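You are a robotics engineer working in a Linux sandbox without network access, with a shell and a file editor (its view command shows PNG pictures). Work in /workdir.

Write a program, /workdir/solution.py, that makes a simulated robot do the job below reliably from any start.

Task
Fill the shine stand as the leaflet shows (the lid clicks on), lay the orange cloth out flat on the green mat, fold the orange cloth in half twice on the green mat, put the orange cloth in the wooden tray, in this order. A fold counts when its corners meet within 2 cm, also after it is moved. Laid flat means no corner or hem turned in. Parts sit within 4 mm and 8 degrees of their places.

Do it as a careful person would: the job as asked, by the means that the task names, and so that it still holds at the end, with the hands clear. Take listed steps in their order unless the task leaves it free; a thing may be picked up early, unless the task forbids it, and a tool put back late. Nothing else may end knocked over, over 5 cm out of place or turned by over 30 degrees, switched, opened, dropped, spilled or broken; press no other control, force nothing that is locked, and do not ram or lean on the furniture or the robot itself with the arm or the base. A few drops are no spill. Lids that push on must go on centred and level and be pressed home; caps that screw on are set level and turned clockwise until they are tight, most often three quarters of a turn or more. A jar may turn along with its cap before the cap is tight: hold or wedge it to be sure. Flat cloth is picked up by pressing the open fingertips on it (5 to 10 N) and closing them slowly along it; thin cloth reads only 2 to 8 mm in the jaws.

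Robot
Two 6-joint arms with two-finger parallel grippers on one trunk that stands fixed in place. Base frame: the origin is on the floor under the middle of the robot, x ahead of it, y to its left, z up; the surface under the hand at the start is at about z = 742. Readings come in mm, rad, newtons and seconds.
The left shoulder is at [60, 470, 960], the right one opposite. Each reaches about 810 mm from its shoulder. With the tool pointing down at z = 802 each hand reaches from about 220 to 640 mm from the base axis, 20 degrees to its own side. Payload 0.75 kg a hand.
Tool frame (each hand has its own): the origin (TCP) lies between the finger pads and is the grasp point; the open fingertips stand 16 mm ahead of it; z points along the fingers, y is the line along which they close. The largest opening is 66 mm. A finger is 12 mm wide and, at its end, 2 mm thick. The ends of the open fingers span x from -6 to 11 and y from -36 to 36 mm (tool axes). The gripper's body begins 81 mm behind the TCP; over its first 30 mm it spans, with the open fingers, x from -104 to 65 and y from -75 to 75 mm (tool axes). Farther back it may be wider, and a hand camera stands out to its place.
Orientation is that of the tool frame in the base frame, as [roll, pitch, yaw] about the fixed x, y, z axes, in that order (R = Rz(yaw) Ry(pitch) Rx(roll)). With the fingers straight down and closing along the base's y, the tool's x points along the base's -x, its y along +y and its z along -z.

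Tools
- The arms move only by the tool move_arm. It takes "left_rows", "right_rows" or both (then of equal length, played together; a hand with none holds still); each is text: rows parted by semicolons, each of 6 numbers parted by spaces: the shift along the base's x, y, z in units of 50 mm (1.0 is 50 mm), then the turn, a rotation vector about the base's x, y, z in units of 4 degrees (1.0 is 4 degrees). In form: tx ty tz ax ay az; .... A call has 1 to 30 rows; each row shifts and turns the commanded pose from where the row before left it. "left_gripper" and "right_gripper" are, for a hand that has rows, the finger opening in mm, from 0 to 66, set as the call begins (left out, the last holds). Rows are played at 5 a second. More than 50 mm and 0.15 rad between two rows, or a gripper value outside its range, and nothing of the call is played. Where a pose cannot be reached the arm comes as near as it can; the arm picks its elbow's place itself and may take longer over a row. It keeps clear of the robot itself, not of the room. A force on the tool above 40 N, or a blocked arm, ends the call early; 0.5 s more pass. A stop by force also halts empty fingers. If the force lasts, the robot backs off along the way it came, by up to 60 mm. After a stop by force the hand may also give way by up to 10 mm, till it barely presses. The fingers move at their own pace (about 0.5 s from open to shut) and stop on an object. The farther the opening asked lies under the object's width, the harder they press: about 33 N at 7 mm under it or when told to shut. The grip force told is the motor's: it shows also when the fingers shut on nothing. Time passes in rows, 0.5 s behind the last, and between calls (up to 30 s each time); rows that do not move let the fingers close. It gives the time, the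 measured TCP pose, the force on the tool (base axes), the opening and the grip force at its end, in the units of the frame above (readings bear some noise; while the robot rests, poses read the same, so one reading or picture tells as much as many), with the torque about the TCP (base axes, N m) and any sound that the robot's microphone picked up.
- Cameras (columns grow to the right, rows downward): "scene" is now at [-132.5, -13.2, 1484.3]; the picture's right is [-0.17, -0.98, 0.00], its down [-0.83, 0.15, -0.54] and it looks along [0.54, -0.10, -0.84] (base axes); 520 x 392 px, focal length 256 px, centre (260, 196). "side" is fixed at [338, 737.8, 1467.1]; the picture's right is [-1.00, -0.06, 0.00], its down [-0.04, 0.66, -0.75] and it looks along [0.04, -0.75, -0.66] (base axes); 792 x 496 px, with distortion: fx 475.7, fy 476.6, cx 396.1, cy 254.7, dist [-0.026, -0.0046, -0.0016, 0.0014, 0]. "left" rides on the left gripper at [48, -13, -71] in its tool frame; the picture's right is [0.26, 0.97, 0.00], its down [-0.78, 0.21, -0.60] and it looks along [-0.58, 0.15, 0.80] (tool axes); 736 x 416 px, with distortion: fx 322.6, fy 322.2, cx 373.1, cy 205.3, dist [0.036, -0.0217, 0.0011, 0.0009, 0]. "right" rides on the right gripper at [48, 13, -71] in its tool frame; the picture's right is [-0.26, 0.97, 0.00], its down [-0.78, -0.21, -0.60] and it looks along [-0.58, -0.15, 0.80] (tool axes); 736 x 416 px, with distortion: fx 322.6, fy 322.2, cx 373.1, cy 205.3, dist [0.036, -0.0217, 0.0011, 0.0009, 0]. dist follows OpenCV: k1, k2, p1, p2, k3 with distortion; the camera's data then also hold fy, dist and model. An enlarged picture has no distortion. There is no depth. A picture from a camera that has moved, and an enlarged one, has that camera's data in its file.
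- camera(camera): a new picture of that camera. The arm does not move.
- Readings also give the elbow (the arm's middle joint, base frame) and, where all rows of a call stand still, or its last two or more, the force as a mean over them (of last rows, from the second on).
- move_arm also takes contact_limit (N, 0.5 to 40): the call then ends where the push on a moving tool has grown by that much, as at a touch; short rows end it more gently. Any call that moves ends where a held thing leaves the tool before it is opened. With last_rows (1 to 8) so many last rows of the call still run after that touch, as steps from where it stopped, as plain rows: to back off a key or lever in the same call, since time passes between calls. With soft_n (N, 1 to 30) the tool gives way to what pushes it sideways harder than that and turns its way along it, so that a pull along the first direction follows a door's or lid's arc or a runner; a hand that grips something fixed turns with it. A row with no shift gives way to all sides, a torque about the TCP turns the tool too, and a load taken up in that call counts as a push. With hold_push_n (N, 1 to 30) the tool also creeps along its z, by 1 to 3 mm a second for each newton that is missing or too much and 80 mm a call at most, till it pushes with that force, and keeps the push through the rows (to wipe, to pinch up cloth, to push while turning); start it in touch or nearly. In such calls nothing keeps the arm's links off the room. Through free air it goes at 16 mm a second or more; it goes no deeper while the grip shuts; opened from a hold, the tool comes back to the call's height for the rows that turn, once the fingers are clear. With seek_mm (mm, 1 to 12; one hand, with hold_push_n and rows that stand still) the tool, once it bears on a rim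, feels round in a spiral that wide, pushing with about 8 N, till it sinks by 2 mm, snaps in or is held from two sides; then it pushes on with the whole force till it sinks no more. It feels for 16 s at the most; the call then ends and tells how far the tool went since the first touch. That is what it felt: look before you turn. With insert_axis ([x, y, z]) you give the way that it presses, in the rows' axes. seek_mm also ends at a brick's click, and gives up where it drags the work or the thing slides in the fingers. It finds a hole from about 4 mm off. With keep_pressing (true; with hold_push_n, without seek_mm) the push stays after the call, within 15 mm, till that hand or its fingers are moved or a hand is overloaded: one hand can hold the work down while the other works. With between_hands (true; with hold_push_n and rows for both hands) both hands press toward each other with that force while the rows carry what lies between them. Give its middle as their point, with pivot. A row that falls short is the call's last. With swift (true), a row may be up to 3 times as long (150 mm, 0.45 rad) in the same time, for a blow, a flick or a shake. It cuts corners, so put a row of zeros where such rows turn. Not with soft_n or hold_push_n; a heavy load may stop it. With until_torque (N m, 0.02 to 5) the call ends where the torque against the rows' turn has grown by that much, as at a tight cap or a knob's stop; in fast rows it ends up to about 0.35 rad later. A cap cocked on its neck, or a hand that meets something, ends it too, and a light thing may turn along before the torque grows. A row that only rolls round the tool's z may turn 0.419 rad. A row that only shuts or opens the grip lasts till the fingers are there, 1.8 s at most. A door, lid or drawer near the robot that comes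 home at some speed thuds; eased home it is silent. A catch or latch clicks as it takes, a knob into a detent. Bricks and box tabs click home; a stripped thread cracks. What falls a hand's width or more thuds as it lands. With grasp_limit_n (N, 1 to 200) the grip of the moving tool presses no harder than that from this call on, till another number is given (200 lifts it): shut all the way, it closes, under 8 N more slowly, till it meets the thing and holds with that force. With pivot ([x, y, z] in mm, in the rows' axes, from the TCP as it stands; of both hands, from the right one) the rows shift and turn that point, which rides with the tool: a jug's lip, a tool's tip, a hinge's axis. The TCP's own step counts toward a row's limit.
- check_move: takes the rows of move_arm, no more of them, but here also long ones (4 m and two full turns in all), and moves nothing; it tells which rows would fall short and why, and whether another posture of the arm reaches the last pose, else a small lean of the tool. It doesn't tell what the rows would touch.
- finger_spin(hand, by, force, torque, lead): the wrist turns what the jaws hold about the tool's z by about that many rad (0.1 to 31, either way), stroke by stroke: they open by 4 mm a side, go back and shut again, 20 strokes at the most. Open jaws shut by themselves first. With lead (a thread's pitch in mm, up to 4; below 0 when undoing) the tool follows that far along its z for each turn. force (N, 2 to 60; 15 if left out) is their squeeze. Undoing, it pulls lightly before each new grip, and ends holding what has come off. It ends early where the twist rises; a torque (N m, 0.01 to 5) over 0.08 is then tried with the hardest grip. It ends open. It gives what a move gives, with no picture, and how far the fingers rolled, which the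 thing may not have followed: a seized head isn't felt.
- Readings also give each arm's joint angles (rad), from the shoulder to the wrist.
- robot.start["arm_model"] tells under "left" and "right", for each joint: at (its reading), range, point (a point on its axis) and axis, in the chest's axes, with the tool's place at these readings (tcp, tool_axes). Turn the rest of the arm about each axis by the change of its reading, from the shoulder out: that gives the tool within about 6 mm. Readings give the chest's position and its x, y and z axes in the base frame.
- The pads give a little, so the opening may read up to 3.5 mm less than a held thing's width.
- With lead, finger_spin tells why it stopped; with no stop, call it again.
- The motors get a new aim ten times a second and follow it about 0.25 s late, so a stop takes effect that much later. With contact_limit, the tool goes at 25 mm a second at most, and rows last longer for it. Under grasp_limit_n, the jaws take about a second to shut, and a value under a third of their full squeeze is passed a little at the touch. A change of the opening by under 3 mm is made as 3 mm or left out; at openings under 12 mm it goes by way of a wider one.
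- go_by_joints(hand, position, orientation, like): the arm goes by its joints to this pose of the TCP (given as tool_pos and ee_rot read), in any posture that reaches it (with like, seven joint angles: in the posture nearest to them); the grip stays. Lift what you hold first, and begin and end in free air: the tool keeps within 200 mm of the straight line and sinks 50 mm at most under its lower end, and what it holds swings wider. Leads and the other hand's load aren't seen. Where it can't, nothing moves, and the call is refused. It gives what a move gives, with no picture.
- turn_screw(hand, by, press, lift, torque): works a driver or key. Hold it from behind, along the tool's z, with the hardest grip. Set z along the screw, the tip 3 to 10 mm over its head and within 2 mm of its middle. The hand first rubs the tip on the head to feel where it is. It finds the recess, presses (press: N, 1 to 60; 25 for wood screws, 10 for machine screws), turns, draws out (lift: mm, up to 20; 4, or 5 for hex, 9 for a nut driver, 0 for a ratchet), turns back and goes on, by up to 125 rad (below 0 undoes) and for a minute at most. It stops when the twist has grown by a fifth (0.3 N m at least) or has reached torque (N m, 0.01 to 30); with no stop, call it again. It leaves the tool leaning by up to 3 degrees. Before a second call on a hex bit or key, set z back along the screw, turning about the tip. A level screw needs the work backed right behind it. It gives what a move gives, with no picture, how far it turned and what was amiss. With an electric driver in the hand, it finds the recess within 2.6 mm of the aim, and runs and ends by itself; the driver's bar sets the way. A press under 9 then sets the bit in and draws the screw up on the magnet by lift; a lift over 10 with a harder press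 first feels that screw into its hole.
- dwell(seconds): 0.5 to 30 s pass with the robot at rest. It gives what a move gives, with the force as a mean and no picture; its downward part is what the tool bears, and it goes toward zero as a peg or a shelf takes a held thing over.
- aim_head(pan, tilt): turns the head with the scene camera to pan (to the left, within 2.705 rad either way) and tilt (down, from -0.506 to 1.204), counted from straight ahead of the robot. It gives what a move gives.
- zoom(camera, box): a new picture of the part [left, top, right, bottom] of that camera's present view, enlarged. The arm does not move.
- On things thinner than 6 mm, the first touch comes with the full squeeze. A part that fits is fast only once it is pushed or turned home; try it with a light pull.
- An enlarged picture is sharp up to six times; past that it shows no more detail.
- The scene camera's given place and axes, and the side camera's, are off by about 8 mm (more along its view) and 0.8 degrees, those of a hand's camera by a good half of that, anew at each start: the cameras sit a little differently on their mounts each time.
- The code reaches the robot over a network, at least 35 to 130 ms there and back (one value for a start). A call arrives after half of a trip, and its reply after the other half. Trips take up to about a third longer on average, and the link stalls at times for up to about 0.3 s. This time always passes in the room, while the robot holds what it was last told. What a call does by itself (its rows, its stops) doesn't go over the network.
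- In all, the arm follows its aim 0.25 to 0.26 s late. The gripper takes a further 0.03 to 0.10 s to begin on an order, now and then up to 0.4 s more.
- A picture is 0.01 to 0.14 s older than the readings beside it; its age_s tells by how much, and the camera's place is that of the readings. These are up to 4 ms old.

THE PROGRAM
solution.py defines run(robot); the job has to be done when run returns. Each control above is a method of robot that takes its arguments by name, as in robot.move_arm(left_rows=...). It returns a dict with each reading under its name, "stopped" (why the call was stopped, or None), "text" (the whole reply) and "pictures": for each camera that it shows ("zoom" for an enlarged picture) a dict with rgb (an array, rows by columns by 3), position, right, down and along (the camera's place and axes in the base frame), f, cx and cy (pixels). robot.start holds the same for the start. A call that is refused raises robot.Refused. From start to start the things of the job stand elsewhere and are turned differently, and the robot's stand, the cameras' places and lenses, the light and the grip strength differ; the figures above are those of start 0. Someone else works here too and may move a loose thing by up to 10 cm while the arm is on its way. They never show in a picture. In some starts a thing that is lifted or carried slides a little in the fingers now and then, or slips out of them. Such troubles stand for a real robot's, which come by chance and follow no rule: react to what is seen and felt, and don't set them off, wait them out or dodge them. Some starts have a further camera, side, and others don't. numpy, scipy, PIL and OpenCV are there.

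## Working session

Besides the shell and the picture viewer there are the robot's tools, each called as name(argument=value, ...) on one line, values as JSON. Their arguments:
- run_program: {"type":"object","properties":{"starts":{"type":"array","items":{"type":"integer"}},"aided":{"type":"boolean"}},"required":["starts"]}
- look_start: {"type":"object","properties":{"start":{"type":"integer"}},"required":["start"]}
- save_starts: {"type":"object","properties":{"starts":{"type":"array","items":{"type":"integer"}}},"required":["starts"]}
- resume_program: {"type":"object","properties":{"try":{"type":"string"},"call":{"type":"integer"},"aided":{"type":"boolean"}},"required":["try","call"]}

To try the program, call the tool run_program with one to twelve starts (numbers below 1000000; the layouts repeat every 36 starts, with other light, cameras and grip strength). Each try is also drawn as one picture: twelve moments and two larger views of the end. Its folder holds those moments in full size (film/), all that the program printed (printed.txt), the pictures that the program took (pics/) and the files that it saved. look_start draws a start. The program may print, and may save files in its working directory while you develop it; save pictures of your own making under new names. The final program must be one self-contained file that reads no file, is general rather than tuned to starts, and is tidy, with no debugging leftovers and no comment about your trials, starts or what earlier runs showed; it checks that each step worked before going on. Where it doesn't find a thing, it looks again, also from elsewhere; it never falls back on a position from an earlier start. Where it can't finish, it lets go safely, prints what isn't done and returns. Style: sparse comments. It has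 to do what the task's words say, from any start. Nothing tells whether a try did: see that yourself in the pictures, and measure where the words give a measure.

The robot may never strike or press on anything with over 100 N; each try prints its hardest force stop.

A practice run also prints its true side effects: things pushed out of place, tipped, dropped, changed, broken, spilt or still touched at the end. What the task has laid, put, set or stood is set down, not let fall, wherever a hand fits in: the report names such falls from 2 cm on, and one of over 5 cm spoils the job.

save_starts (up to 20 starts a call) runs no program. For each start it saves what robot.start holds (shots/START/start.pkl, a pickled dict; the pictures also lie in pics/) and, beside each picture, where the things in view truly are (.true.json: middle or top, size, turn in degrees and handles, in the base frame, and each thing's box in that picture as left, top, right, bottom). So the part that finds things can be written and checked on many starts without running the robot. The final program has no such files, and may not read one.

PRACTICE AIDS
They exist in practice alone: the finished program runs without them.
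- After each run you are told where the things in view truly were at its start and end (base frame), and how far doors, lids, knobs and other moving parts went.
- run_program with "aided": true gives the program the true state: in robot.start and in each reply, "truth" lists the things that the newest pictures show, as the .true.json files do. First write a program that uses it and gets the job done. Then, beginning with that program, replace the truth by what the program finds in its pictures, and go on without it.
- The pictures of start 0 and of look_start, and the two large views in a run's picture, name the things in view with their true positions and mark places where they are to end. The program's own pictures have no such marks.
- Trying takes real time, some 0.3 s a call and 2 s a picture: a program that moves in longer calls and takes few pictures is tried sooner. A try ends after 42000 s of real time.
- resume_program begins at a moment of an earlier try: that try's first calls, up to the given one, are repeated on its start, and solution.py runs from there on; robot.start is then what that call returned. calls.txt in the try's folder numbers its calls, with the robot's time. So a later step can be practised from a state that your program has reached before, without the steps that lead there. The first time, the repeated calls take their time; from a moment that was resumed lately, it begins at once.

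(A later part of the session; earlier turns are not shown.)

run_program(starts=[924,925,926,927,928,929,930,931], aided=true)

```text
start 924: the program ran to its end; ended at 117 s after 90 calls; force stops 0; side effects: none; picture: runs/128_start924/film.png
truly, at the start (base frame, mm): small wax tin middle [307.0, 170.0, 754.0], turned -86.0 degrees; white lotion bottle middle [352.0, 363.0, 775.0], turned 68.0 degrees; red shine brush middle [387.0, 196.0, 755.0], turned -93.0 degrees; dauber middle [405.0, 330.0, 797.0], turned -90.0 degrees; blue tin lid middle [304.0, 281.0, 745.0], turned -82.0 degrees; orange cloth middle [524.0, -139.0, 753.0], its own corners [[600.0, -29.0, 743.0], [681.0, -165.0, 743.0], [489.0, -285.0, 743.0], [337.0, -70.0, 743.0]], 53% lying open; green mat top [495.0, -100.0, 742.0], turned -90.0 degrees; wooden tray top [465.0, -450.0, 745.0], turned -90.0 degrees; cork filler middle [460.0, 450.0, 762.0], turned 0.0 degrees; steel shank middle [355.0, 450.0, 762.0], turned 0.0 degrees; dark heel lift middle [460.0, 541.0, 763.0], turned -90.0 degrees; pale heel lift middle [355.0, 541.0, 763.0], turned -90.0 degrees; steel toe plate middle [566.0, 538.0, 761.0], turned -90.0 degrees; pale heel lift middle [460.0, 636.0, 763.0], turned -90.0 degrees; dark heel lift middle [355.0, 636.0, 763.0], turned -90.0 degrees
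truly, at the end (base frame, mm): small wax tin middle [495.0, 276.0, 762.0], turned -55.0 degrees; white lotion bottle middle [352.0, 363.0, 775.0], turned 68.0 degrees; red shine brush middle [387.0, 196.0, 755.0], turned -93.0 degrees; dauber middle [405.0, 330.0, 797.0], turned -90.0 degrees; blue tin lid middle [495.0, 276.0, 774.0], turned -21.0 degrees; orange cloth middle [524.0, -139.0, 753.0], its own corners [[600.0, -29.0, 743.0], [681.0, -165.0, 743.0], [489.0, -285.0, 743.0], [337.0, -70.0, 743.0]], 53% lying open; green mat top [495.0, -100.0, 742.0], turned -90.0 degrees; wooden tray top [465.0, -450.0, 745.0], turned -90.0 degrees

start 925: the program ran to its end; ended at 160 s after 106 calls; force stops 0; side effects: none; picture: runs/128_start925/film.png
truly, at the start (base frame, mm): small wax tin middle [346.0, 109.0, 754.0], turned 102.0 degrees; white lotion bottle middle [346.0, 324.0, 775.0], turned -108.0 degrees; red shine brush middle [435.0, 107.0, 756.0], turned -115.0 degrees; dauber middle [455.0, 280.0, 797.0], turned -90.0 degrees; blue tin lid middle [374.0, 229.0, 745.0], turned 83.0 degrees; orange cloth middle [559.0, -182.0, 752.0], its own corners [[654.0, -90.0, 743.0], [704.0, -241.0, 743.0], [505.0, -317.0, 743.0], [396.0, -73.0, 743.0]], 53% lying open; green mat top [545.0, -150.0, 742.0], turned -90.0 degrees; wooden tray top [515.0, -500.0, 745.0], turned -90.0 degrees; steel shank middle [405.0, 400.0, 762.0], turned 0.0 degrees; cork filler middle [510.0, 400.0, 762.0], turned 0.0 degrees
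truly, at the end (base frame, mm): small wax tin middle [545.0, 226.0, 762.0], turned 133.0 degrees; white lotion bottle middle [346.0, 324.0, 775.0], turned -108.0 degrees; red shine brush middle [435.0, 107.0, 756.0], turned -115.0 degrees; dauber middle [455.0, 280.0, 797.0], turned -90.0 degrees; blue tin lid middle [545.0, 226.0, 774.0], turned 91.0 degrees; orange cloth middle [559.0, -182.0, 752.0], its own corners [[654.0, -90.0, 743.0], [704.0, -241.0, 743.0], [505.0, -317.0, 743.0], [396.0, -73.0, 743.0]], 53% lying open; green mat top [545.0, -150.0, 742.0], turned -90.0 degrees; wooden tray top [515.0, -500.0, 745.0], turned -90.0 degrees

start 926: the program ran to its end; ended at 123 s after 93 calls; force stops 0; side effects: none; picture: runs/128_start926/film.png
truly, at the start (base frame, mm): small wax tin middle [342.0, 179.0, 754.0], turned -85.0 degrees; white lotion bottle middle [315.0, 358.0, 775.0], turned -38.0 degrees; red shine brush middle [418.0, 159.0, 756.0], turned -105.0 degrees; dauber middle [405.0, 330.0, 797.0], turned -90.0 degrees; blue tin lid middle [312.0, 263.0, 745.0], turned 88.0 degrees; orange cloth middle [500.0, -114.0, 753.0], its own corners [[598.0, -26.0, 744.0], [644.0, -178.0, 743.0], [433.0, -249.0, 743.0], [340.0, -5.0, 743.0]], 51% lying open; green mat top [495.0, -100.0, 742.0], turned -90.0 degrees; wooden tray top [465.0, -450.0, 745.0], turned -90.0 degrees; steel shank middle [355.0, 450.0, 762.0], turned 0.0 degrees; cork filler middle [460.0, 450.0, 762.0], turned 0.0 degrees; pale heel lift middle [355.0, 541.0, 763.0], turned -90.0 degrees; dark heel lift middle [460.0, 541.0, 763.0], turned -90.0 degrees
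truly, at the end (base frame, mm): small wax tin middle [495.0, 276.0, 762.0], turned -54.0 degrees; white lotion bottle middle [315.0, 358.0, 775.0], turned -38.0 degrees; red shine brush middle [418.0, 159.0, 756.0], turned -105.0 degrees; dauber middle [405.0, 330.0, 797.0], turned -90.0 degrees; blue tin lid middle [495.0, 276.0, 774.0], turned 108.0 degrees; orange cloth middle [500.0, -114.0, 753.0], its own corners [[598.0, -26.0, 744.0], [644.0, -178.0, 743.0], [433.0, -249.0, 743.0], [340.0, -5.0, 743.0]], 51% lying open; wooden tray top [465.0, -450.0, 745.0], turned -90.0 degrees

start 927: the program ran to its end; ended at 112 s after 84 calls; force stops 0; side effects: none; picture: runs/128_start927/film.png
truly, at the start (base frame, mm): small wax tin middle [407.0, 178.0, 754.0], turned -120.0 degrees; white lotion bottle middle [264.0, 356.0, 775.0], turned 29.0 degrees; red shine brush middle [343.0, 288.0, 755.0], turned 103.0 degrees; dauber middle [405.0, 330.0, 797.0], turned -90.0 degrees; blue tin lid middle [471.0, 369.0, 745.0], turned -26.0 degrees; orange cloth middle [546.0, -109.0, 753.0], its own corners [[622.0, 0.0, 744.0], [702.0, -137.0, 743.0], [510.0, -255.0, 743.0], [362.0, -41.0, 743.0]], 52% lying open; green mat top [495.0, -100.0, 742.0], turned -90.0 degrees; wooden tray top [465.0, -450.0, 745.0], turned -90.0 degrees; steel shank middle [355.0, 450.0, 762.0], turned 0.0 degrees; cork filler middle [460.0, 450.0, 762.0], turned 0.0 degrees; pale heel lift middle [355.0, 541.0, 763.0], turned -90.0 degrees; dark heel lift middle [460.0, 541.0, 763.0], turned -90.0 degrees; steel toe plate middle [566.0, 538.0, 761.0], turned -90.0 degrees; dark heel lift middle [355.0, 636.0, 763.0], turned -90.0 degrees
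truly, at the end (base frame, mm): small wax tin middle [495.0, 274.0, 762.0], turned -105.0 degrees; white lotion bottle middle [264.0, 356.0, 775.0], turned 29.0 degrees; red shine brush middle [343.0, 288.0, 755.0], turned 103.0 degrees; dauber middle [405.0, 330.0, 797.0], turned -90.0 degrees; blue tin lid middle [495.0, 274.0, 774.0], turned -131.0 degrees; orange cloth middle [546.0, -109.0, 753.0], its own corners [[622.0, 0.0, 744.0], [702.0, -137.0, 743.0], [510.0, -255.0, 743.0], [362.0, -41.0, 743.0]], 52% lying open; green mat top [495.0, -100.0, 742.0], turned -90.0 degrees; wooden tray top [465.0, -450.0, 745.0], turned -90.0 degrees

start 928: the program ran to its end; ended at 119 s after 89 calls; force stops 0; side effects: none; picture: runs/128_start928/film.png
truly, at the start (base frame, mm): small wax tin middle [283.0, 187.0, 754.0], turned 21.0 degrees; white lotion bottle middle [306.0, 346.0, 775.0], turned 44.0 degrees; red shine brush middle [392.0, 196.0, 755.0], turned -83.0 degrees; dauber middle [405.0, 330.0, 797.0], turned -90.0 degrees; blue tin lid middle [300.0, 276.0, 745.0], turned -86.0 degrees; orange cloth middle [530.0, -153.0, 753.0], its own corners [[618.0, -53.0, 744.0], [681.0, -199.0, 743.0], [481.0, -293.0, 743.0], [353.0, -61.0, 743.0]], 52% lying open; green mat top [495.0, -100.0, 742.0], turned -90.0 degrees; wooden tray top [465.0, -450.0, 745.0], turned -90.0 degrees; steel shank middle [355.0, 450.0, 762.0], turned 0.0 degrees; cork filler middle [460.0, 450.0, 762.0], turned 0.0 degrees; pale heel lift middle [355.0, 541.0, 763.0], turned -90.0 degrees; wooden tray middle [465.0, -450.0, 753.0], turned -90.0 degrees; dark heel lift middle [460.0, 541.0, 763.0], turned -90.0 degrees
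truly, at the end (base frame, mm): small wax tin middle [495.0, 276.0, 762.0], turned 35.0 degrees; white lotion bottle middle [306.0, 346.0, 775.0], turned 44.0 degrees; red shine brush middle [392.0, 196.0, 755.0], turned -83.0 degrees; dauber middle [405.0, 330.0, 797.0], turned -90.0 degrees; blue tin lid middle [495.0, 276.0, 774.0], turned 179.0 degrees; orange cloth middle [530.0, -153.0, 753.0], its own corners [[618.0, -53.0, 744.0], [681.0, -199.0, 743.0], [481.0, -293.0, 743.0], [353.0, -61.0, 743.0]], 52% lying open; green mat top [495.0, -100.0, 742.0], turned -90.0 degrees; wooden tray top [465.0, -450.0, 745.0], turned -90.0 degrees

start 929: the program ran to its end; ended at 147 s after 101 calls; force stops 0; side effects: none; picture: runs/128_start929/film.png
truly, at the start (base frame, mm): small wax tin middle [329.0, 15.0, 756.0], turned -61.0 degrees; white lotion bottle middle [286.0, 327.0, 775.0], turned -36.0 degrees; red shine brush middle [354.0, 156.0, 755.0], turned -96.0 degrees; dauber middle [355.0, 280.0, 797.0], turned -90.0 degrees; blue tin lid middle [241.0, 224.0, 745.0], turned -93.0 degrees; orange cloth middle [492.0, -172.0, 752.0], its own corners [[568.0, -63.0, 743.0], [647.0, -200.0, 743.0], [461.0, -316.0, 743.0], [307.0, -102.0, 743.0]], 52% lying open; green mat top [445.0, -150.0, 742.0], turned -90.0 degrees; wooden tray top [415.0, -500.0, 745.0], turned -90.0 degrees; steel shank middle [305.0, 400.0, 762.0], turned 0.0 degrees; cork filler middle [410.0, 400.0, 762.0], turned 0.0 degrees
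truly, at the end (base frame, mm): small wax tin middle [445.0, 226.0, 762.0], turned -14.0 degrees; white lotion bottle middle [286.0, 327.0, 775.0], turned -36.0 degrees; red shine brush middle [354.0, 156.0, 755.0], turned -96.0 degrees; dauber middle [355.0, 280.0, 797.0], turned -90.0 degrees; blue tin lid middle [445.0, 226.0, 774.0], turned -124.0 degrees; orange cloth middle [492.0, -172.0, 752.0], its own corners [[568.0, -63.0, 743.0], [647.0, -200.0, 743.0], [461.0, -316.0, 743.0], [307.0, -102.0, 743.0]], 52% lying open; green mat top [445.0, -150.0, 742.0], turned -90.0 degrees; wooden tray top [415.0, -500.0, 745.0], turned -90.0 degrees

start 930: the program ran to its end; ended at 157 s after 109 calls; force stops 0; side effects: none; picture: runs/128_start930/film.png
truly, at the start (base frame, mm): small wax tin middle [253.0, 162.0, 754.0], turned -27.0 degrees; white lotion bottle middle [424.0, 355.0, 775.0], turned 69.0 degrees; red shine brush middle [330.0, 235.0, 755.0], turned -81.0 degrees; dauber middle [355.0, 330.0, 797.0], turned -90.0 degrees; blue tin lid middle [237.0, 317.0, 745.0], turned 12.0 degrees; orange cloth middle [464.0, -90.0, 753.0], its own corners [[583.0, -28.0, 744.0], [589.0, -186.0, 743.0], [360.0, -202.0, 743.0], [339.0, 63.0, 743.0]], 53% lying open; green mat top [445.0, -100.0, 742.0], turned -90.0 degrees; wooden tray top [415.0, -450.0, 745.0], turned -90.0 degrees; steel shank middle [305.0, 450.0, 762.0], turned 0.0 degrees; cork filler middle [410.0, 450.0, 762.0], turned 0.0 degrees
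truly, at the end (base frame, mm): small wax tin middle [445.0, 276.0, 762.0], turned -27.0 degrees; white lotion bottle middle [424.0, 355.0, 775.0], turned 69.0 degrees; red shine brush middle [330.0, 235.0, 755.0], turned -81.0 degrees; dauber middle [355.0, 330.0, 797.0], turned -90.0 degrees; blue tin lid middle [445.0, 276.0, 774.0], turned -25.0 degrees; orange cloth middle [464.0, -90.0, 753.0], its own corners [[583.0, -28.0, 744.0], [589.0, -186.0, 743.0], [360.0, -202.0, 743.0], [339.0, 63.0, 743.0]], 53% lying open; green mat top [445.0, -100.0, 742.0], turned -90.0 degrees; wooden tray top [415.0, -450.0, 745.0], turned -90.0 degrees

start 931: the program ran to its end; ended at 272 s after 188 calls; force stops 1, the hardest at 42 N; side effects: none; picture: runs/128_start931/film.png
truly, at the start (base frame, mm): small wax tin middle [326.0, 119.0, 754.0], turned -82.0 degrees; white lotion bottle middle [517.0, 304.0, 775.0], turned -162.0 degrees; red shine brush middle [414.0, 168.0, 755.0], turned -89.0 degrees; dauber middle [405.0, 280.0, 797.0], turned -90.0 degrees; blue tin lid middle [334.0, 221.0, 745.0], turned 97.0 degrees; orange cloth middle [544.0, -204.0, 753.0], its own corners [[621.0, -93.0, 743.0], [698.0, -232.0, 743.0], [509.0, -349.0, 743.0], [361.0, -131.0, 743.0]], 53% lying open; green mat top [495.0, -150.0, 742.0], turned -90.0 degrees; wooden tray top [465.0, -500.0, 745.0], turned -90.0 degrees; steel shank middle [355.0, 400.0, 762.0], turned 0.0 degrees; cork filler middle [460.0, 400.0, 762.0], turned 0.0 degrees; pale heel lift middle [355.0, 491.0, 763.0], turned -90.0 degrees
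truly, at the end (base frame, mm): small wax tin middle [495.0, 226.0, 762.0], turned -83.0 degrees; white lotion bottle middle [517.0, 304.0, 775.0], turned -162.0 degrees; red shine brush middle [414.0, 168.0, 755.0], turned -89.0 degrees; dauber middle [405.0, 280.0, 797.0], turned -90.0 degrees; blue tin lid middle [495.0, 226.0, 774.0], turned -20.0 degrees; orange cloth middle [544.0, -204.0, 753.0], its own corners [[621.0, -93.0, 743.0], [698.0, -232.0, 743.0], [509.0, -349.0, 743.0], [361.0, -131.0, 743.0]], 53% lying open; green mat top [495.0, -150.0, 742.0], turned -90.0 degrees; wooden tray top [465.0, -500.0, 745.0], turned -90.0 degrees
```

```bash
cd /workdir && cp dev/solution_123.py solution.py; for d in runs/128_*; do echo == $d; grep -E "INJECT|AFTER|ajar|fallen|TROUBLE|STOPPED|righting" $d/log.txt | cut -c1-130; done
```

```text
== runs/128_start924
INJECT cock [ 2.4 -2.1  0. ]
AFTER True 87 ('small wax', '[0,376,20]', 0) ('blue tin ', '[0,376,32]', 0)
== runs/128_start925
AFTER False 64 ('small wax', '[0,376,20]', 0) ('blue tin ', '[-146,325,3]', 0)
  ajar 0.39 [  2.4  -0.8 -10.2   0.8  -4.3   0. ] TRUE -146.6 -49.9 -18.8 t0
  fallen 32 0.92 [400.4 175.5 744.7] [-0.1  0.   1. ] TRUE 0.0 -0.1 0.3 t0
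INJECT cock [ 3.  -1.4  0. ]
AFTER True 103 ('small wax', '[0,376,20]', 0) ('blue tin ', '[0,376,32]', 0)
== runs/128_start926
INJECT cock [-3.1  1.3  0. ]
AFTER True 90 ('small wax', '[0,376,20]', 0) ('blue tin ', '[0,376,32]', 0)
== runs/128_start927
INJECT cock [ 1.3 -2.3  0. ]
AFTER True 81 ('small wax', '[0,374,20]', 0) ('blue tin ', '[0,374,32]', 0)
== runs/128_start928
INJECT cock [-1.8  2.3  0. ]
AFTER True 86 ('small wax', '[0,376,20]', 0) ('blue tin ', '[0,376,32]', 0)
== runs/128_start929
  fallen 32 0.91 [430.5  -7.5 755.5] [ 0. -0.  1.] TRUE -0.4 0.8 0.5 t0
INJECT cock [-0.1  3.3  0. ]
AFTER True 98 ('small wax', '[0,376,20]', 0) ('blue tin ', '[0,376,32]', 0)
== runs/128_start930
AFTER False 64 ('small wax', '[1,375,20]', 0) ('blue tin ', '[-203,468,3]', 0)
  ajar 0.39 [ 0.7 -0.4 -6.8 -1.6  2.1  0. ] TRUE -204.0 93.9 -22.2 t0
  fallen 32 0.87 [240.9 366.5 745.5] [0. 0. 1.] TRUE 0.4 -0.3 -0.5 t0
INJECT cock [-1.8  3.3  0. ]
AFTER True 106 ('small wax', '[0,376,20]', 0) ('blue tin ', '[0,376,32]', 0)
== runs/128_start931
INJECT cock [-3.   0.8  0. ]
STOPPED 84 stopped in row 4 (left hand): the force on the tool passed its limit at 42 N (the readings are from after the stop); th
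AFTER False 90 ('small wax', '[1,375,20]', 0) ('blue tin ', '[1,375,34]', 0)
  ajar 0.95 [ 0.9 -1.5  0.3  0.8 -0.4  0. ] TRUE 0.7 -0.1 1.7 t0
INJECT cock [-3.1 -1.5  0. ]
AFTER False 127 ('small wax', '[0,376,20]', 0) ('blue tin ', '[-4,376,37]', 9)
  ajar 0.97 [-2.9 -0.4  4.2  1.  -9.   0. ] TRUE 0.3 -0.1 0.9 t9
INJECT drop [6.3 4.3 0. ]
AFTER False 148 ('small wax', '[0,376,20]', 0) ('blue tin ', '[5,387,36]', 20)
  ajar 0.88 [  4.6   8.7   3.3 -18.    7.7   0. ] TRUE 0.4 0.1 1.0 t20
AFTER True 185 ('small wax', '[0,376,20]', 0) ('blue tin ', '[0,376,32]', 0)
```

```bash
cd /workdir && python3 dev/build.py solution.py && python3 dev/lint.py solution.py; cp solution.py dev/solution_129.py; cp -r src dev/src_129; ls dev/*.py dev/*.sh 2>/dev/null | grep -v solution_ | tr '\n' ' '; echo; cat src/cloth.py
```

```text
undefined set() lines 2326
dev/a1.py dev/a2.py dev/a3.py dev/a4.py dev/a5.py dev/a6.py dev/a7.py dev/a8.py dev/a9.py dev/ab.py dev/ab2.py dev/ab3.py dev/ab4.py dev/ab5.py dev/ab6.py dev/ab7.py dev/ac1.py dev/ad1.py dev/ad2.py dev/ad3.py dev/ad4.py dev/build.py dev/carve.py dev/chk.py dev/cloth_064.py dev/cloth_066.py dev/cloth_069.py dev/cloth_070.py dev/cloth_071.py dev/cloth_072.py dev/cloth_073.py dev/cloth_074.py dev/cloth_076.py dev/cloth_077.py dev/cloth_078.py dev/cloth_079.py dev/cloth_085.py dev/cloth_101.py dev/cloth_d2.py dev/cloth_flip.py dev/cloth_m2.py dev/cloth_pre_tidy.py dev/clothvis_076.py dev/colors.py dev/core_076.py dev/data.py dev/daub.py dev/dauber_fit.py dev/dry.py dev/ed.py dev/edge3d.py dev/f1b.py dev/f1c.py dev/f1check.py dev/fill019.py dev/fill024.py dev/fill_101.py dev/flatfeat.py dev/full.py dev/full_cloth.py dev/gain.py dev/gain2.py dev/grid.py dev/judge097.py dev/kin.py dev/lib0.py dev/light.py dev/lint.py dev/logs.sh dev/loss.py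 dev/mont.py dev/offcal.py dev/pair_old.py dev/pat.py dev/rake.py dev/reach1.py dev/reach2.py dev/rep.py dev/res_stow.py dev/show.sh dev/stages.py dev/stub_bush.py dev/stub_drop.py dev/stub_jam.py dev/stub_lid.py dev/stub_lid2.py dev/stub_lid3.py dev/stub_topple.py dev/stub_topple2.py dev/sum.sh dev/survey017.py dev/t_br.py dev/t_cal.py dev/t_col.py dev/t_dim.py dev/t_dim2.py dev/t_f.py dev/t_f1.py dev/t_k.py dev/t_low.py dev/t_pair.py dev/t_s.py dev/trace.py dev/tray016.py dev/vis.py 
from devlib import *
from calib import *
from clothvis import *
from things import *
from pair import *

# ---------------------------------------------------------------- handling the cloth

BITE, INSET = 36.0, 16.0  # how much cloth a pinch takes up, and how far from a corner it is made
HALF_FOLDED = np.array([148, 88, 0])  # half the sides of the cloth when it is folded once
HOLDING, PLEAT, TWO_LAYERS = 0.8, 1.7, 2.05  # least jaw readings with cloth between the fingers
SCOOP = 42.0  # the least slope at which the hand clears the mat
SKEW = 20.0  # degrees by which the left hand points past a fold, to keep its body off the stand
END_INSET = 32.0  # how far from the cloth's end the left hand takes the first fold
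P = {}  # DEV


class Mishap(Trouble):
    """Something that a new attempt may put right."""


class Miss(Mishap):
    """A mishap that leaves the cloth's folds as they were."""


def hem_frame(a, b):
    """The frame between two points, with a on its +y side."""
    return Pose(at_height((a + b) / 2, MAT_Z), rot_z(heading(a - b) - np.pi / 2))


def touching(arm, tip, yaw):
    axes = arm.easy_tool(tip + FINGERTIP[2] * UP, yaw).R
    return Pose(tip - axes @ FINGERTIP + 6 * abs(axes[2, 0]) * UP, axes)


def scooping(frame, spot, roll=0.0, opening=0.0, slope=SCOOP, yaw=0.0):
    """The hand pointing along the frame's y and down, with its lower fingertip at spot."""
    roll, slope, yaw = np.radians([roll, slope, yaw])
    axes = frame.R @ rot_z(yaw) @ rot([-np.pi / 2 - slope, 0, 0]) @ rot_z(np.pi + roll)
    return Pose(frame.apply(spot) - axes @ (FINGERTIP - [0, np.sign(axes[2, 1]) * opening / 2, 0]), axes)


class Hem:
    """An edge of the cloth between the two hands; the x of its frames points into the cloth."""

    def __init__(self, rig, span):
        self.rig, self.span = rig, span
        self.loose = 0.0  # how much more than usual of the cloth hangs past the fingers

    def at(self, frame, x, z, roll=0.0, wider=0.0):
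        half = (self.span + wider) / 2
        return hands_at(self.rig.arms, frame, [[x, half, z], [x, -half, z]], np.radians(roll))

    def go(self, *stations, **options):
        go(self.rig, *stations, **options)

    def carry(self, frame, *places, **options):
        carry(self.rig, *(self.at(frame, *place) for place in places), **options)

    def release(self, frame):
        self.carry(frame, (28, 16.5, 35), step=8)
        self.go(self.at(frame, 28, 16.5, 35), grip=44)
        self.go({arm: arm.aim.shifted(-35 * arm.aim.R[:, 2]) for arm in self.rig.arms}, step=12)
        self.leave(frame, 40)

    def leave(self, frame, x):
        self.go(self.at(frame, x, 70), self.at(frame, x, 150, wider=40), step=25)
        self.rig.park()


def go(rig, *stations, **options):
    for arm, pose in (place for station in stations for place in station.items()):
        if clearance(pose, rig.obstacles, hand_points(40)) < -3:
            raise Mishap("something is in the way of the %s hand" % arm.side)
        if not arm.reaches(pose, 1):
            raise Mishap("the %s hand does not reach that far" % arm.side)
    if not rig.move({arm: [station[arm] for station in stations] for arm in stations[0]}, **options):
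        raise Mishap("a move was cut short")


def carry(rig, *stations, **options):
    go(rig, *stations, **options)
    if min(arm.opening for arm in stations[0]) < HOLDING:
        raise Mishap("the cloth slipped out of the fingers")


def raised(station, height):
    return {arm: arm.eased(pose.shifted(height * UP), 9) for arm, pose in station.items()}


def drag(rig, stations, force):
    """Draws the pressing fingertips along and takes them clear; how far the cloth got is for the eyes to tell."""
    with suppress(Mishap):
        go(rig, *stations, push=-force * UP, rest=1)
    end = {arm: arm.aim for arm in stations[0]}
    go(rig, raised(end, 20), raised(end, 120), step=20)
    rig.park()


def let_go(rig):
    """Lowers any cloth that is held, opens the hands and takes them clear."""
    holding = [arm for arm in rig.arms if HOLDING < arm.opening < 13]
    if holding:
        room = min(arm.aim.apply(hand_points(40))[:, 2].min() for arm in holding) - MAT_Z
        rig.move({arm: [arm.eased(arm.aim.shifted(min(26 - room, 0) * UP))] for arm in holding}, step=15)
        rig.move({arm: [arm.aim] for arm in holding}, grip=40)
    for arm in rig.arms:
        if arm.aim.p[2] < MAT_Z + 160:
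            back = arm.aim.shifted(-40 * arm.aim.R[:, 2])
            rig.move({arm: [arm.eased(back), arm.eased(back.shifted(100 * UP))]}, step=15)
    rig.park()


class Folding:
    def __init__(self, rig, mat):
        self.rig, self.mat = rig, mat
        self.left, self.right = rig.arms
        # Where the cloth lies for its second fold: within reach of both hands.
        self.crosswise = Pose([max(524, mat.p[0] - 60), mat.p[1] + 10 + 0.15 * (mat.p[0] - 495), MAT_Z])
        self.tray = None
        self.round, self.leeway = 0, 0.0  # the leeway is for small flaws that outlast turning the cloth over
        self.overhang = 0.0  # of the first fold's upper right corner, which hides the lower one

    def see(self, point=None, radius=330, height=2):
        return see_cloth(self.rig, self.mat, point, radius, height)

    def press(self, shape, station, force):
        """Sets the fingertips on the cloth, unless it has been moved."""
        rig = self.rig
        go(rig, raised(station, 16))
        rig.settle(raised(station, 14), 1.5, 3)
        if shape and not shape.still_in(rig.head_view(shape.centre, 260), self.mat):
            raise Miss("the cloth was moved")
        go(rig, station, step=5, free=False)
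        go(rig, station, rows=2, push=-force * UP)

    def pinch(self, shape, station):
        self.press(shape, station, 7)
        go(self.rig, station, rows=2, push=-7 * UP, grip=0, grasp_limit_n=200)
        st(self.rig, 'shut', *station)  # DEV
        try:
            carry(self.rig, raised(station, 33), step=15)
        except Mishap:
            raise Miss("the pinch missed")
        finally: st(self.rig, 'lift', *station)  # DEV

    def scoop(self, arm, fold, slope, depth, back=0):
        """Slips a finger under the pinned cloth's fold and grips its faces; the fold's y points into the cloth."""
        rig = self.rig

        def at(x, y, z):
            return {arm: scooping(fold, [x, y, z], 180 * (arm is self.left), 26, slope, SKEW * (arm is self.left))}

        go(rig, at(0, -10, 12), grip=26)
        rig.settle(at(0, -10, 9), 1.5, 2)
        go(rig, at(0, -7, 1.5), rows=2, free=False)
        self.dev(arm.side[0] + '0', fold, arm)  # DEV
        # Moving to and fro, the finger slides under the fold instead of pushing it along.
        strokes = [*zip((12, -12) * 4 + (0,), np.linspace(-4, depth, 9)), (0, depth), (0, depth - back)]
        go(rig, *(at(x, y, 1.5 + max(y, 0) / 20) for x, y in strokes), step=12, rest=1, free=False)
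        self.dev(arm.side[0] + '1', fold, arm); snap(rig, 'h' + arm.side[0], fold.p, 90)  # DEV
        go(rig, {arm: arm.aim}, rows=2, grip=0, grasp_limit_n=200, free=False)
        self.dev(arm.side[0] + '2', fold, arm); snap(rig, 'g' + arm.side[0], fold.p, 90); st(rig, 'shut', arm)  # DEV
        if arm.opening < HOLDING:
            raise Miss("the fold was not caught")

    def attempt(self, step, shape):
        for _ in range(3):
            try:
                return step(shape)
            except Miss as miss:
                print("Trying again:", miss)
                log('SAY', step.__name__, miss)  # DEV
                let_go(self.rig)
                shape = self.see()
        return step(shape)

    def take_corners(self, shape):
        """Pinches the two corners of the nearest short hem."""
        corners = [corner for corner in shape.corners if corner.angle < 2.2 and corner.bluntness < 8]
        pairs = [(a, b) for a in corners for b in corners if 230 < (b.index - a.index) % len(shape.edge) < 335
                 and norm(a.p - b.p) > 170 and unit(a.p - b.p)[1] > 0.35]
        if not pairs:
            raise Miss("no two corners of the cloth are in sight")
        pair = min(pairs, key=lambda pair: pair[0].p[0] + pair[1].p[0] - pair[0].p[1] + pair[1].p[1])
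        grips = {}
        for arm, corner, side in zip(self.rig.arms, pair, (1, -1)):
            frame = Pose(corner.p, rot_z(corner.inward + side * np.pi / 4))
            twist = wrap(frame.yaw) + side * np.pi / 2 - arm.outward(corner.p)
            grips[arm] = max((hand_at(arm, frame @ Pose([BITE / 2 - 2, -side * INSET, 0], rot_z(turn)), 1.5 * UP, side)
                              for turn in np.clip(twist + np.arange(5) * 0.15, -2.9, 2.9) - twist),
                             key=lambda grip: min(clearance(grip, self.rig.obstacles, hand_points(40)), 12))
        go(self.rig, raised(grips, 110), grip=BITE + 4)
        self.pinch(shape, grips)
        return hem_frame(pair[0].p, pair[1].p), Hem(self.rig, CLOTH_WIDTH - 2 * INSET - 4)

    def over_hem(self, shape, x, opening):
        """Brings the hands over the near corners, x from the hem; returns the hem's frame and the hem."""
        left, right = (corner.p for corner in shape.extremes()[:2])
        frame, hem = hem_frame(left, right), Hem(self.rig, norm(left - right) - 2 * INSET)
        hem.go(hem.at(frame, x, 150, wider=60), hem.at(frame, x, 70, wider=10), grip=opening)
        return frame, hem

    def take_hem(self, shape):
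        """Pinches two corners; of a cloth that has been folded the upper ones, with all fingers on that layer."""
        if not (self.round and shape.is_doubled()):
            return self.take_corners(shape)
        if np.diff(shape.box()[1]) < 0:
            shape = self.turn_back(shape)
        frame, hem = self.over_hem(shape, 29, BITE + 4)
        frame, hem.span = frame @ Pose([0, -4, 0]), hem.span - 8
        self.pinch(shape, hem.at(frame, 29, 3))
        if max(arm.opening for arm in self.rig.arms) > 3.1:
            raise Miss("both layers came up")
        hem.loose = 12.0
        return frame, hem

    def spread(self, shape):
        """Lifts the cloth by two corners and lays it down from the far end."""
        mat = self.mat
        _, hem = self.take_hem(shape)
        # The farther the mat is from the left shoulder, the more the cloth is turned and shifted toward that.
        shoulder = self.left.shoulder + self.left.calibration[12:]
        remote, utmost = np.clip((norm((mat.p - shoulder)[:2]) - [720, 800]) / [70, 15], 0, 1)
        frame = mat @ Pose([max(-217 + 17 * remote - 4 * utmost, 250 - mat.p[0]), -8, 0], rot_z(0.13 * remote))
        start = frame @ Pose([0, 12 - 8 * remote + 12 * utmost, 0])
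        aside = start.local(shoulder) - [0, hem.span / 2, 0]
        far = min(425 - 10 * remote, mat.p[0] + 205 - frame.p[0], aside[0] + np.sqrt(790 ** 2 - aside[1] ** 2))
        outermost = Pose([far, hem.span / 2, 0])
        start = start @ outermost.turned(0.07 * utmost) @ outermost.inverse()
        log('far', far)  # DEV
        hem.carry(start, (170, 200), (230, 350), (far, 346), step=30, rest=7)
        hem.go(hem.at(start, far, 329), hem.at(start, min(far - 60, 340), 282), hem.at(frame, 100, 70), step=25)
        hem.carry(frame, (62 + hem.loose, 40, 35), step=18)
        hem.release(frame @ Pose([10 + hem.loose, 0, 0]))
        return self.see()

    def smooth(self, shape):
        """Stretches the creases out of the near corners by opening the fingers on them."""
        frame, hem = self.over_hem(shape, 21, 31)
        self.press(shape, hem.at(frame, 21, 1.5), 6)
        hem.go(hem.at(frame, 18, 1.5), rows=2, push=-6 * UP, grip=42)
        hem.leave(frame, 18)
        return self.see()

    def flatten(self, shape):
        for _ in range(2):
            if shape.area > 0.92 * CLOTH_WIDTH * CLOTH_LENGTH:
                shape = self.smooth(shape)
                if shape.is_flat(self.leeway):
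                    return shape
        raise Mishap("the cloth does not lie flat")

    def lay_free_hem(self, frame, hem):
        """Lifts the cloth and lays its hanging half down in front; returns where that hem lies."""
        hem.span -= 5
        hem.carry(frame, (110, 170), (130, 300), (120, 352), step=30)
        place = Pose([max(360, self.mat.p[0] - 140), min(-60, self.mat.p[1] + 40), MAT_Z], self.mat.R)
        hang, half = CLOTH_LENGTH - BITE, CLOTH_LENGTH / 2
        hem.carry(place, (-85, hang + 40), step=30, rest=5)
        # The hanging hem is brushed along the mat, so that it cannot tuck under.
        hem.carry(place, (-85, hang + 24), (33, hang - 25), (half + 8, hang - half + 12), step=25, rest=2)
        return place

    def turn_over(self, shape):
        """Opens the cloth out so that its other hem comes to lie in front."""
        frame, hem = self.take_hem(shape)
        place = self.lay_free_hem(Pose(frame.p, self.mat.R), hem)
        hem.carry(place, (130, 90), (92, 22), step=18)
        hem.go(hem.at(place, 92, 22), grip=44)
        hem.leave(place, 92)
        return self.see()

    def fold_once(self, shape):
        """Lifts the near hem, lays the far one down in front, and brings the near one back onto it."""
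        if not shape.is_flat(self.leeway):
            shape = self.flatten(shape)
        frame, hem = self.over_hem(shape, BITE / 2 - 2, BITE + 4)
        self.pinch(shape, hem.at(frame, BITE / 2 - 2, 1.5))
        if min(arm.opening for arm in self.rig.arms) < PLEAT:
            raise Miss("only the very hem was caught")
        place = self.lay_free_hem(frame, hem)
< truncated lines 285-315 >
...go(rig, raised(on(0), 120), grip=0)
        self.press(shape, on(0), 6)
        drag(rig, [on(part) for part in np.linspace(0, 1, 25)[1:]], 6)
        turned = self.see(goal.p, 230, 3)
        box, sides = turned.box()
        if sides.argmax() != np.abs(goal.R[:, 0]).argmax() or abs(box.yaw) > 0.25:
            raise Mishap("the cloth did not turn")
        return turned

    def turn(self, shape):
        """Turns the folded cloth till its hems lie to the right."""
        left, right = (corner.p for corner in shape.extremes()[:2])
        return self.swing(shape, Pose(left, rot_z(heading(right - left))) @ Pose(HALF_FOLDED), self.crosswise)

    def turn_back(self, shape):
        goal = Pose([self.mat.p[0] - 70, min(-60, self.mat.p[1] + 50), MAT_Z], rot_z(-np.pi / 2))
        return self.swing(shape, shape.box()[0], goal)

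    def dev(self, name, frame, arm=None):  # DEV
        arm = arm or self.right; view = hand_view(self.rig, arm); cv2.imwrite('v_%s.png' % name, view.rgb[..., ::-1]); keep(name, view, frame, true_corners(self), arm.pose)  # DEV
        log('TR', name, I(frame.local(true_corners(self))), 'tip', I(frame.local(arm.pose.apply(FINGERTIP))), 'lag', I(arm.aim.twist_to(arm.pose)[:3]), 'F', I(arm.force), [round(a.opening, 1) for a in self.rig.arms])  # DEV

    def pinching(self, frame, spot, tilt, roll=0.0):
        skew, roll, tilt = np.radians([SKEW, roll, tilt])
        return hand_at(self.left, frame @ Pose(spot, rot_z(skew)), np.zeros(3), 0, roll, tilt)

    def take_end(self, shape):
        """Lifts the near end by its fold, slips a finger under it and follows the edge to the corners."""
        rig, left, right = self.rig, self.left, self.right
        spine, near, far, _ = (corner.p for corner in shape.extremes())
        laid = Pose(near, rot_z(heading(far - near)))
        x = laid.local(spine)[0] + END_INSET
        fold = Pose(shape.edge_at(laid, x), laid.R @ rot_z(np.pi))
        span = laid.local(fold.p)[1] - 19
        pin = {right: scooping(laid, [x, span - 40, 3], slope=44)}
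        if not rig.jump_near(right, scooping(laid, [x, 60, 90], slope=38), True):
            raise Miss("the wrist did not turn")
        go(rig, {left: self.pinching(laid, [x, span, 120], 25), **raised(pin, 50)}, grip={left: 26, right: 0})
        self.press(shape, pin, 8)
        self.scoop(left, fold, np.interp(norm((fold.p - left.shoulder)[:2]), [660, 700], [56, 50]), 21, 9)
        span += 7
        carry(rig, {left: self.pinching(laid, [x, span - 16, 24], 40)}, step=8)
        self.dev('t0', laid)  # DEV
        go(rig, raised(pin, 15), {right: scooping(laid, [x, 55, 33], slope=44)}, step=12)
        top = laid.apply([x, span - 12, 52])
        carry(rig, {left: self.pinching(laid, laid.local(top), 42, 6)}, step=5)
        corner = Pose(self.see(near + [0, 50, 0], 130).corner_toward(laid, (-1, -1)).p, laid.R)
        x, y, _ = corner.local(top)
        snap(rig, 'up', near + [0, 50, 0], 130); log('TR up', I(corner.local(true_corners(self))), 'span', round(y), I(laid.local(corner.p)))  # DEV
        return (corner, y + 24, *self.trace(corner, x, y + 24))

    def trace(self, corner, held_x, span):
        """Follows the lifted edge to its corners and grips them; returns how far they stand out of the grip."""
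        rig, left, right = self.rig, self.left, self.right
        x, y = 0.7 * (held_x - END_INSET), span - 44

        def tracing(x, y, z, yaw=-66, slope=38, roll=50):
            return scooping(corner, [x, y, z], roll, 66, slope, yaw)

        go(rig, {right: tracing(-14, 10, 40, -45, 34, 5)}, {right: tracing(x - 20, y - 16, 22)}, grip=66, step=15)
        rig.settle({right: tracing(x - 16, y, 8)}, 2, 2)
        go(rig, {right: tracing(x + 32, y - 6, 8)}, step=8)
        self.dev('t1', corner); snap(rig, 'in', corner.p + [0, 70, 0], 130)  # DEV
        last = (28, 29, 6)
        go(rig, {left: self.pinching(corner, [held_x, span - 14, 44], 30, -5),
                 right: tracing(38, 34, 7, -55, 36, 0)}, step=5)
        self.dev('t2', corner)  # DEV
        go(rig, {left: self.pinching(corner, [held_x, span - 10, 34], 24, -12),
                 right: tracing(*last, 0, 40, 0)}, rows=12)
        self.dev('t3', corner)  # DEV
        go(rig, {right: scooping(corner, last, 0, 34, 40)}, rows=2, grip=0, grasp_limit_n=200)
        if right.opening < HOLDING:
            raise Miss("the corners were not caught")
        held = self.see(corner.p, 110, 21)
        ray = held.view.pose.p - at_height(held.corner_toward(corner, (-1, -1)).p, MAT_Z + 21)
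        eye, ray = right.pose.local(held.view.pose.p), ray @ right.pose.R
        aside, _, deep = (eye - ray * eye[1] / ray[1] - FINGERTIP) * [1, 1, -1]
        true = (right.pose.local(true_corners(self))[[0, 3]] - FINGERTIP) * [1, 1, -1]  # DEV
        log('TR held', I([aside, deep]), I(true), round(right.opening, 1)); note(self, 'held', held, corner)  # DEV
        if right.opening < TWO_LAYERS or aside + deep > 75 or deep < 4:
            raise Mishap("the corners did not come up together")
        return min(aside, 5 + 0.72 * aside), min(deep, 38)

    def fold_again(self, shape):
        """Turns the near half over onto the far one, like a page."""
        rig, left, right = self.rig, self.left, self.right
        if norm(shape.centre - self.crosswise.p) > 30:
            shape = self.swing(shape, shape.box()[0], self.crosswise)
        corner, span, aside, deep = self.take_end(shape)

        def both(frame, x, z, roll, spine=None):
            edge = rot_y(np.radians(roll))[:, 0]
            ahead = np.clip(frame.local(spine.p)[0] - 26, -30, 35) if spine else 0
            spot = 9 * edge + [x + ahead, span - deep - 10 * edge[0] ** 2, z]
            # The left wrist cannot roll as far as the right one.
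            slope = np.interp(roll, [0, 30, 55, 90, 126, 144, 162, 172], [62, 41, 28, 20, 37, 53, 65, 70])
            angles = 180 - min(roll, 45 + roll / 2), 0, slope, 180 + SKEW * (roll == 0)
            return {left: left.unwound(left.eased(scooping(frame, spot, *angles), 13)),
                    right: scooping(frame, [x, 0, z], roll, 0, SCOOP - 31 * edge[2] ** 2)}

        # The right wrist can roll right over only once it is bent forward again.
        lifted = both(corner @ Pose([0, 24, 0]), 20, 50, 0)
        lifted[right] = lifted[right].shifted(10 * corner.R[:, 1])
        carry(rig, {**lifted, right: right.straightened(lifted[right], -0.2)}, rows=12, free=False)
        if not rig.jump(right, right.straightened(lifted[right], 0.2)):
            raise Mishap("the wrist did not turn")
        snap(rig, 'sw1', corner.p + [0, 70, 0], 130); st(rig, 'sw1'); log('TR sw1', I(corner.local(true_corners(self))))  # DEV
        carry(rig, lifted, rows=12, free=False)
        start = Pose([max(self.mat.p[0] - 260, 264), corner.p[1] + 20, MAT_Z], corner.R)
        carry(rig, both(start, 55, 80, 30), both(start, 0, 105, 55), step=12, rest=1)
        laid = self.see(start.apply([170, 60, 0]), 170, 3)
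        goal, spine = (Pose(far_corner(laid.edge, corner, side), corner.R) for side in (-1, 1))
        note(self, 'apex', laid, goal); g0, s0 = goal, spine  # DEV
        offset, radius = Pose([-15 - 0.4 * aside, 18 + 0.3 * deep + 0.9 * self.overhang, 0]), 150 - aside
        arc = [(-radius * (1 + 0.96 * np.cos(angle)), 0.88 * radius * np.sin(angle) + 8, np.degrees(angle))
               for angle in np.linspace(0.4, 0.9, 6) * np.pi]
        carry(rig, *(both(goal @ offset, *point, spine) for point in arc), step=15, rest=2)
        # The lower half is drawn along a little.
        goal = corner_under_hand(rig, right, self.mat, goal @ Pose([-19, -6, 0]))
        spine = corner_under_hand(rig, left, self.mat, spine @ Pose([4, -4, 0]))
        log('TR drift', I(g0.local(goal.p)[:2]), I(g0.local([s0.p, spine.p])[:, :2])); snap(rig, 'lowh', goal.apply([-60, 70, 0]), 150); log('TR low', I(goal.local(true_corners(self)))); self.place = goal  # DEV
        place = goal @ offset
        carry(rig, both(place, -3, 20, 172, spine), step=8)
        go(rig, {left: left.aim}, grip=22)
        way_out = -24 * left.aim.R[:, 2], [-20, 14, 110]
        go(rig, *({left: left.unwound(left.aim.shifted(shift))} for shift in way_out), step=12)
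        rig.park(left)
        rig.settle({right: scooping(place, [0, 0, 14], 175)}, 1.0, 3)
        self.dev('set', goal)  # DEV
        go(rig, {right: scooping(place, [0, 0, 14], 175, 14)}, grip=14)
        go(rig, {right: scooping(place, [0, -deep - 16, 16], 175, 14)}, step=6)
        self.dev('out', goal)  # DEV
        go(rig, {right: right.aim.shifted(110 * UP)})
        rig.park()
        shape = self.see(goal.apply([-75, 85, 0]), 170, 6)
        log('is_folded2', I(shape.box()[1]), round(shape.area / shape.box()[1].prod(), 2), int(shape.creases(25)), int(shape.creases(35)), I(goal.local(shape.extremes()[2].p)))  # DEV
        if not shape.is_folded_twice():
            note(self, 'bad2', shape, self.mat)  # DEV
            raise Trouble("the corners of the second fold do not meet")
        return shape

    def pat(self, shape):
        """Presses the four corners down onto each other."""
        frame = Pose(shape.extremes()[2].p, shape.box()[0].R @ rot_z(0.75 * np.pi))
        station = {self.right: hand_at(self.right, frame, [30, 0, 5], -1)}
        go(self.rig, raised(station, 110), raised(station, 26), grip=34)
        self.press(shape, station, 8)
        go(self.rig, raised(station, 20), raised(station, 110), step=15)
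        self.rig.park()
        return self.see(shape.centre, 170, 6)

    def fold(self):
        """Lays the cloth flat and folds it twice, starting afresh where a step goes wrong."""
        steps = [self.spread, self.flatten, self.fold_once, self.turn, self.fold_again, self.pat]
        step = None
        for round_ in range(5):
            if round_ < P.get('round', 0): continue  # DEV
            self.round, self.leeway = round_, 6.0 * (round_ >= 2)
            try:
                shape = self.see()
                if step in steps[-2:] and shape.is_folded_twice():
                    return
                # Turned over twice, the cloth has had each hem hanging free, and lies on the same face again.
                for step in [self.turn_over] * 2 * (round_ in (2, 4)) + steps:
                    if P.get('fail') == step.__name__: P['fail'] = None; raise Mishap('forced')  # DEV
                    shape = self.attempt(step, shape)
                    report(self, step.__name__, shape)  # DEV
                return
            except Mishap as mishap:
                print("Laying the cloth out again:", mishap)
                log('SAY', step.__name__, mishap)  # DEV
                let_go(self.rig)
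        raise Trouble("the cloth could not be folded neatly")

    def find_tray(self):
        """Where the tray stands now; its frame is turned least from the base's axes."""
        middle = self.mat.apply([0, -350, 0])
        for view, radius in zip(outlooks(self.rig, middle, 260), (260, 420, 420)):
            fits = [TRAY.refine([view], self.tray)] if self.tray else []
            pose, support = max(fits + [TRAY.search(view, middle, (radius, radius))], key=lambda fit: fit[1])
            log('tray', round(support, 2), pose and self.mat.local(pose.p))  # DEV
            if support > TRAY.enough:
                self.tray = pose
                return Pose(at_height(pose.p, MAT_Z), rot_z(wrap(pose.yaw, np.pi / 2)))
        raise Mishap("the wooden tray was not found")

    def slide(self, shape, start, goal):
        """Slides the folded cloth from pose to pose under the open fingers."""
        rig, right = self.rig, self.right

        def on(part):
            return {right: hand_at(right, start.moved(part * start.twist_to(goal)), [-10, 0, 5], -1)}

        go(rig, raised(on(0), 120), grip=60)
        self.press(shape, on(0), 7)
        drag(rig, [on(part) for part in np.linspace(0, 1, 21)[1:]], 7)

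    def face_tray(self, shape):
        """Turns the folded cloth till its last fold faces the tray."""
        tray = self.find_tray()
        x = np.clip(tray.p[0], 410, max(460, self.mat.p[0] - 90))
        goal = Pose([x, min(-45, self.mat.p[1] + 120), MAT_Z], self.mat.R @ rot_z(np.pi / 2))
        box, sides = shape.box()
        self.slide(shape, box.turned(np.pi / 2 * (sides[0] > sides[1])), goal)
        turned = self.see(goal.p, 170, 6)
        box, sides = turned.box()
        if sides[0] < sides[1] or not -0.55 < box.yaw < 0.35:
            raise Miss("the cloth did not turn")
        return turned

    def stow(self, shape):
        """Pins the folded cloth, slips a finger under its last fold, and draws it into the tray by that."""
        rig, left, right = self.rig, self.left, self.right
        tray, box = self.find_tray(), shape.box()[0]
        spine = Pose(shape.edge_at(box.turned(np.pi), 0), box.R)

        def at(frame, y, z, slope, opening=0.0):
            return {right: scooping(frame, [0, y, z], 0, opening, slope)}

        pin = {left: touching(left, spine.apply([0, 64, 6]), left.outward(spine.p) + 1.2)}
        go(rig, {**raised(pin, 110), **at(spine, -30, 110, 50, 26)}, grip={left: 0, right: 26})
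        self.press(shape, pin, 8)
        self.scoop(right, spine, 38, 19)
        go(rig, raised(pin, 20), raised(pin, 120), step=20)
        rig.park(left)
        carry(rig, at(spine, 10, 30, 45), at(tray, 160, 50, 55), step=12)
        tray = self.find_tray()
        carry(rig, at(tray, 80, 50, 60), at(tray, 0, 36, 68), step=12)
        snap(rig, 'h2', tray.apply([0, 80, 0]), 150); log('TR tow', spread(true_corners(self), 2), I(tray.local(true_corners(self))))  # DEV
        carry(rig, at(tray, -42, 20, 74), at(tray, -50, 9, 75), step=8)
        go(rig, at(tray, -62, 9, 75, 22), grip=22)
        go(rig, at(tray, -74, 32, 82, 22), at(tray, -60, 130, 90), step=15)
        rig.park()
        return tray

    def put_away(self):
        for _ in range(3):
            try:
                shape = self.attempt(self.face_tray, self.see(None, 280, 6))
                report(self, 'face', shape)  # DEV
                tray = self.attempt(self.stow, shape)
            except Mishap as mishap:
                print("Trying again:", mishap)
                log('SAY stow', mishap)  # DEV
                let_go(self.rig)
                continue
            for _ in range(3):
                stowed = see_cloth_in_tray(self.rig, tray, shape)
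                if stowed is None or box_distance(tray.local(stowed.centre), TRAY.half, 0) > -45:
                    break
                report(self, 'stow', stowed); log('in tray', round(box_distance(tray.local(stowed.edge), TRAY.half, 0).max()), I(stowed.box()[1]))  # DEV
                if box_distance(tray.local(stowed.edge), TRAY.half, 0).max() < -2:
                    return
                self.slide(None, *(Pose(p + 6 * UP, tray.R @ rot_z(np.pi / 2)) for p in (stowed.centre, tray.p)))
        raise Trouble("the cloth does not lie in the tray")
```

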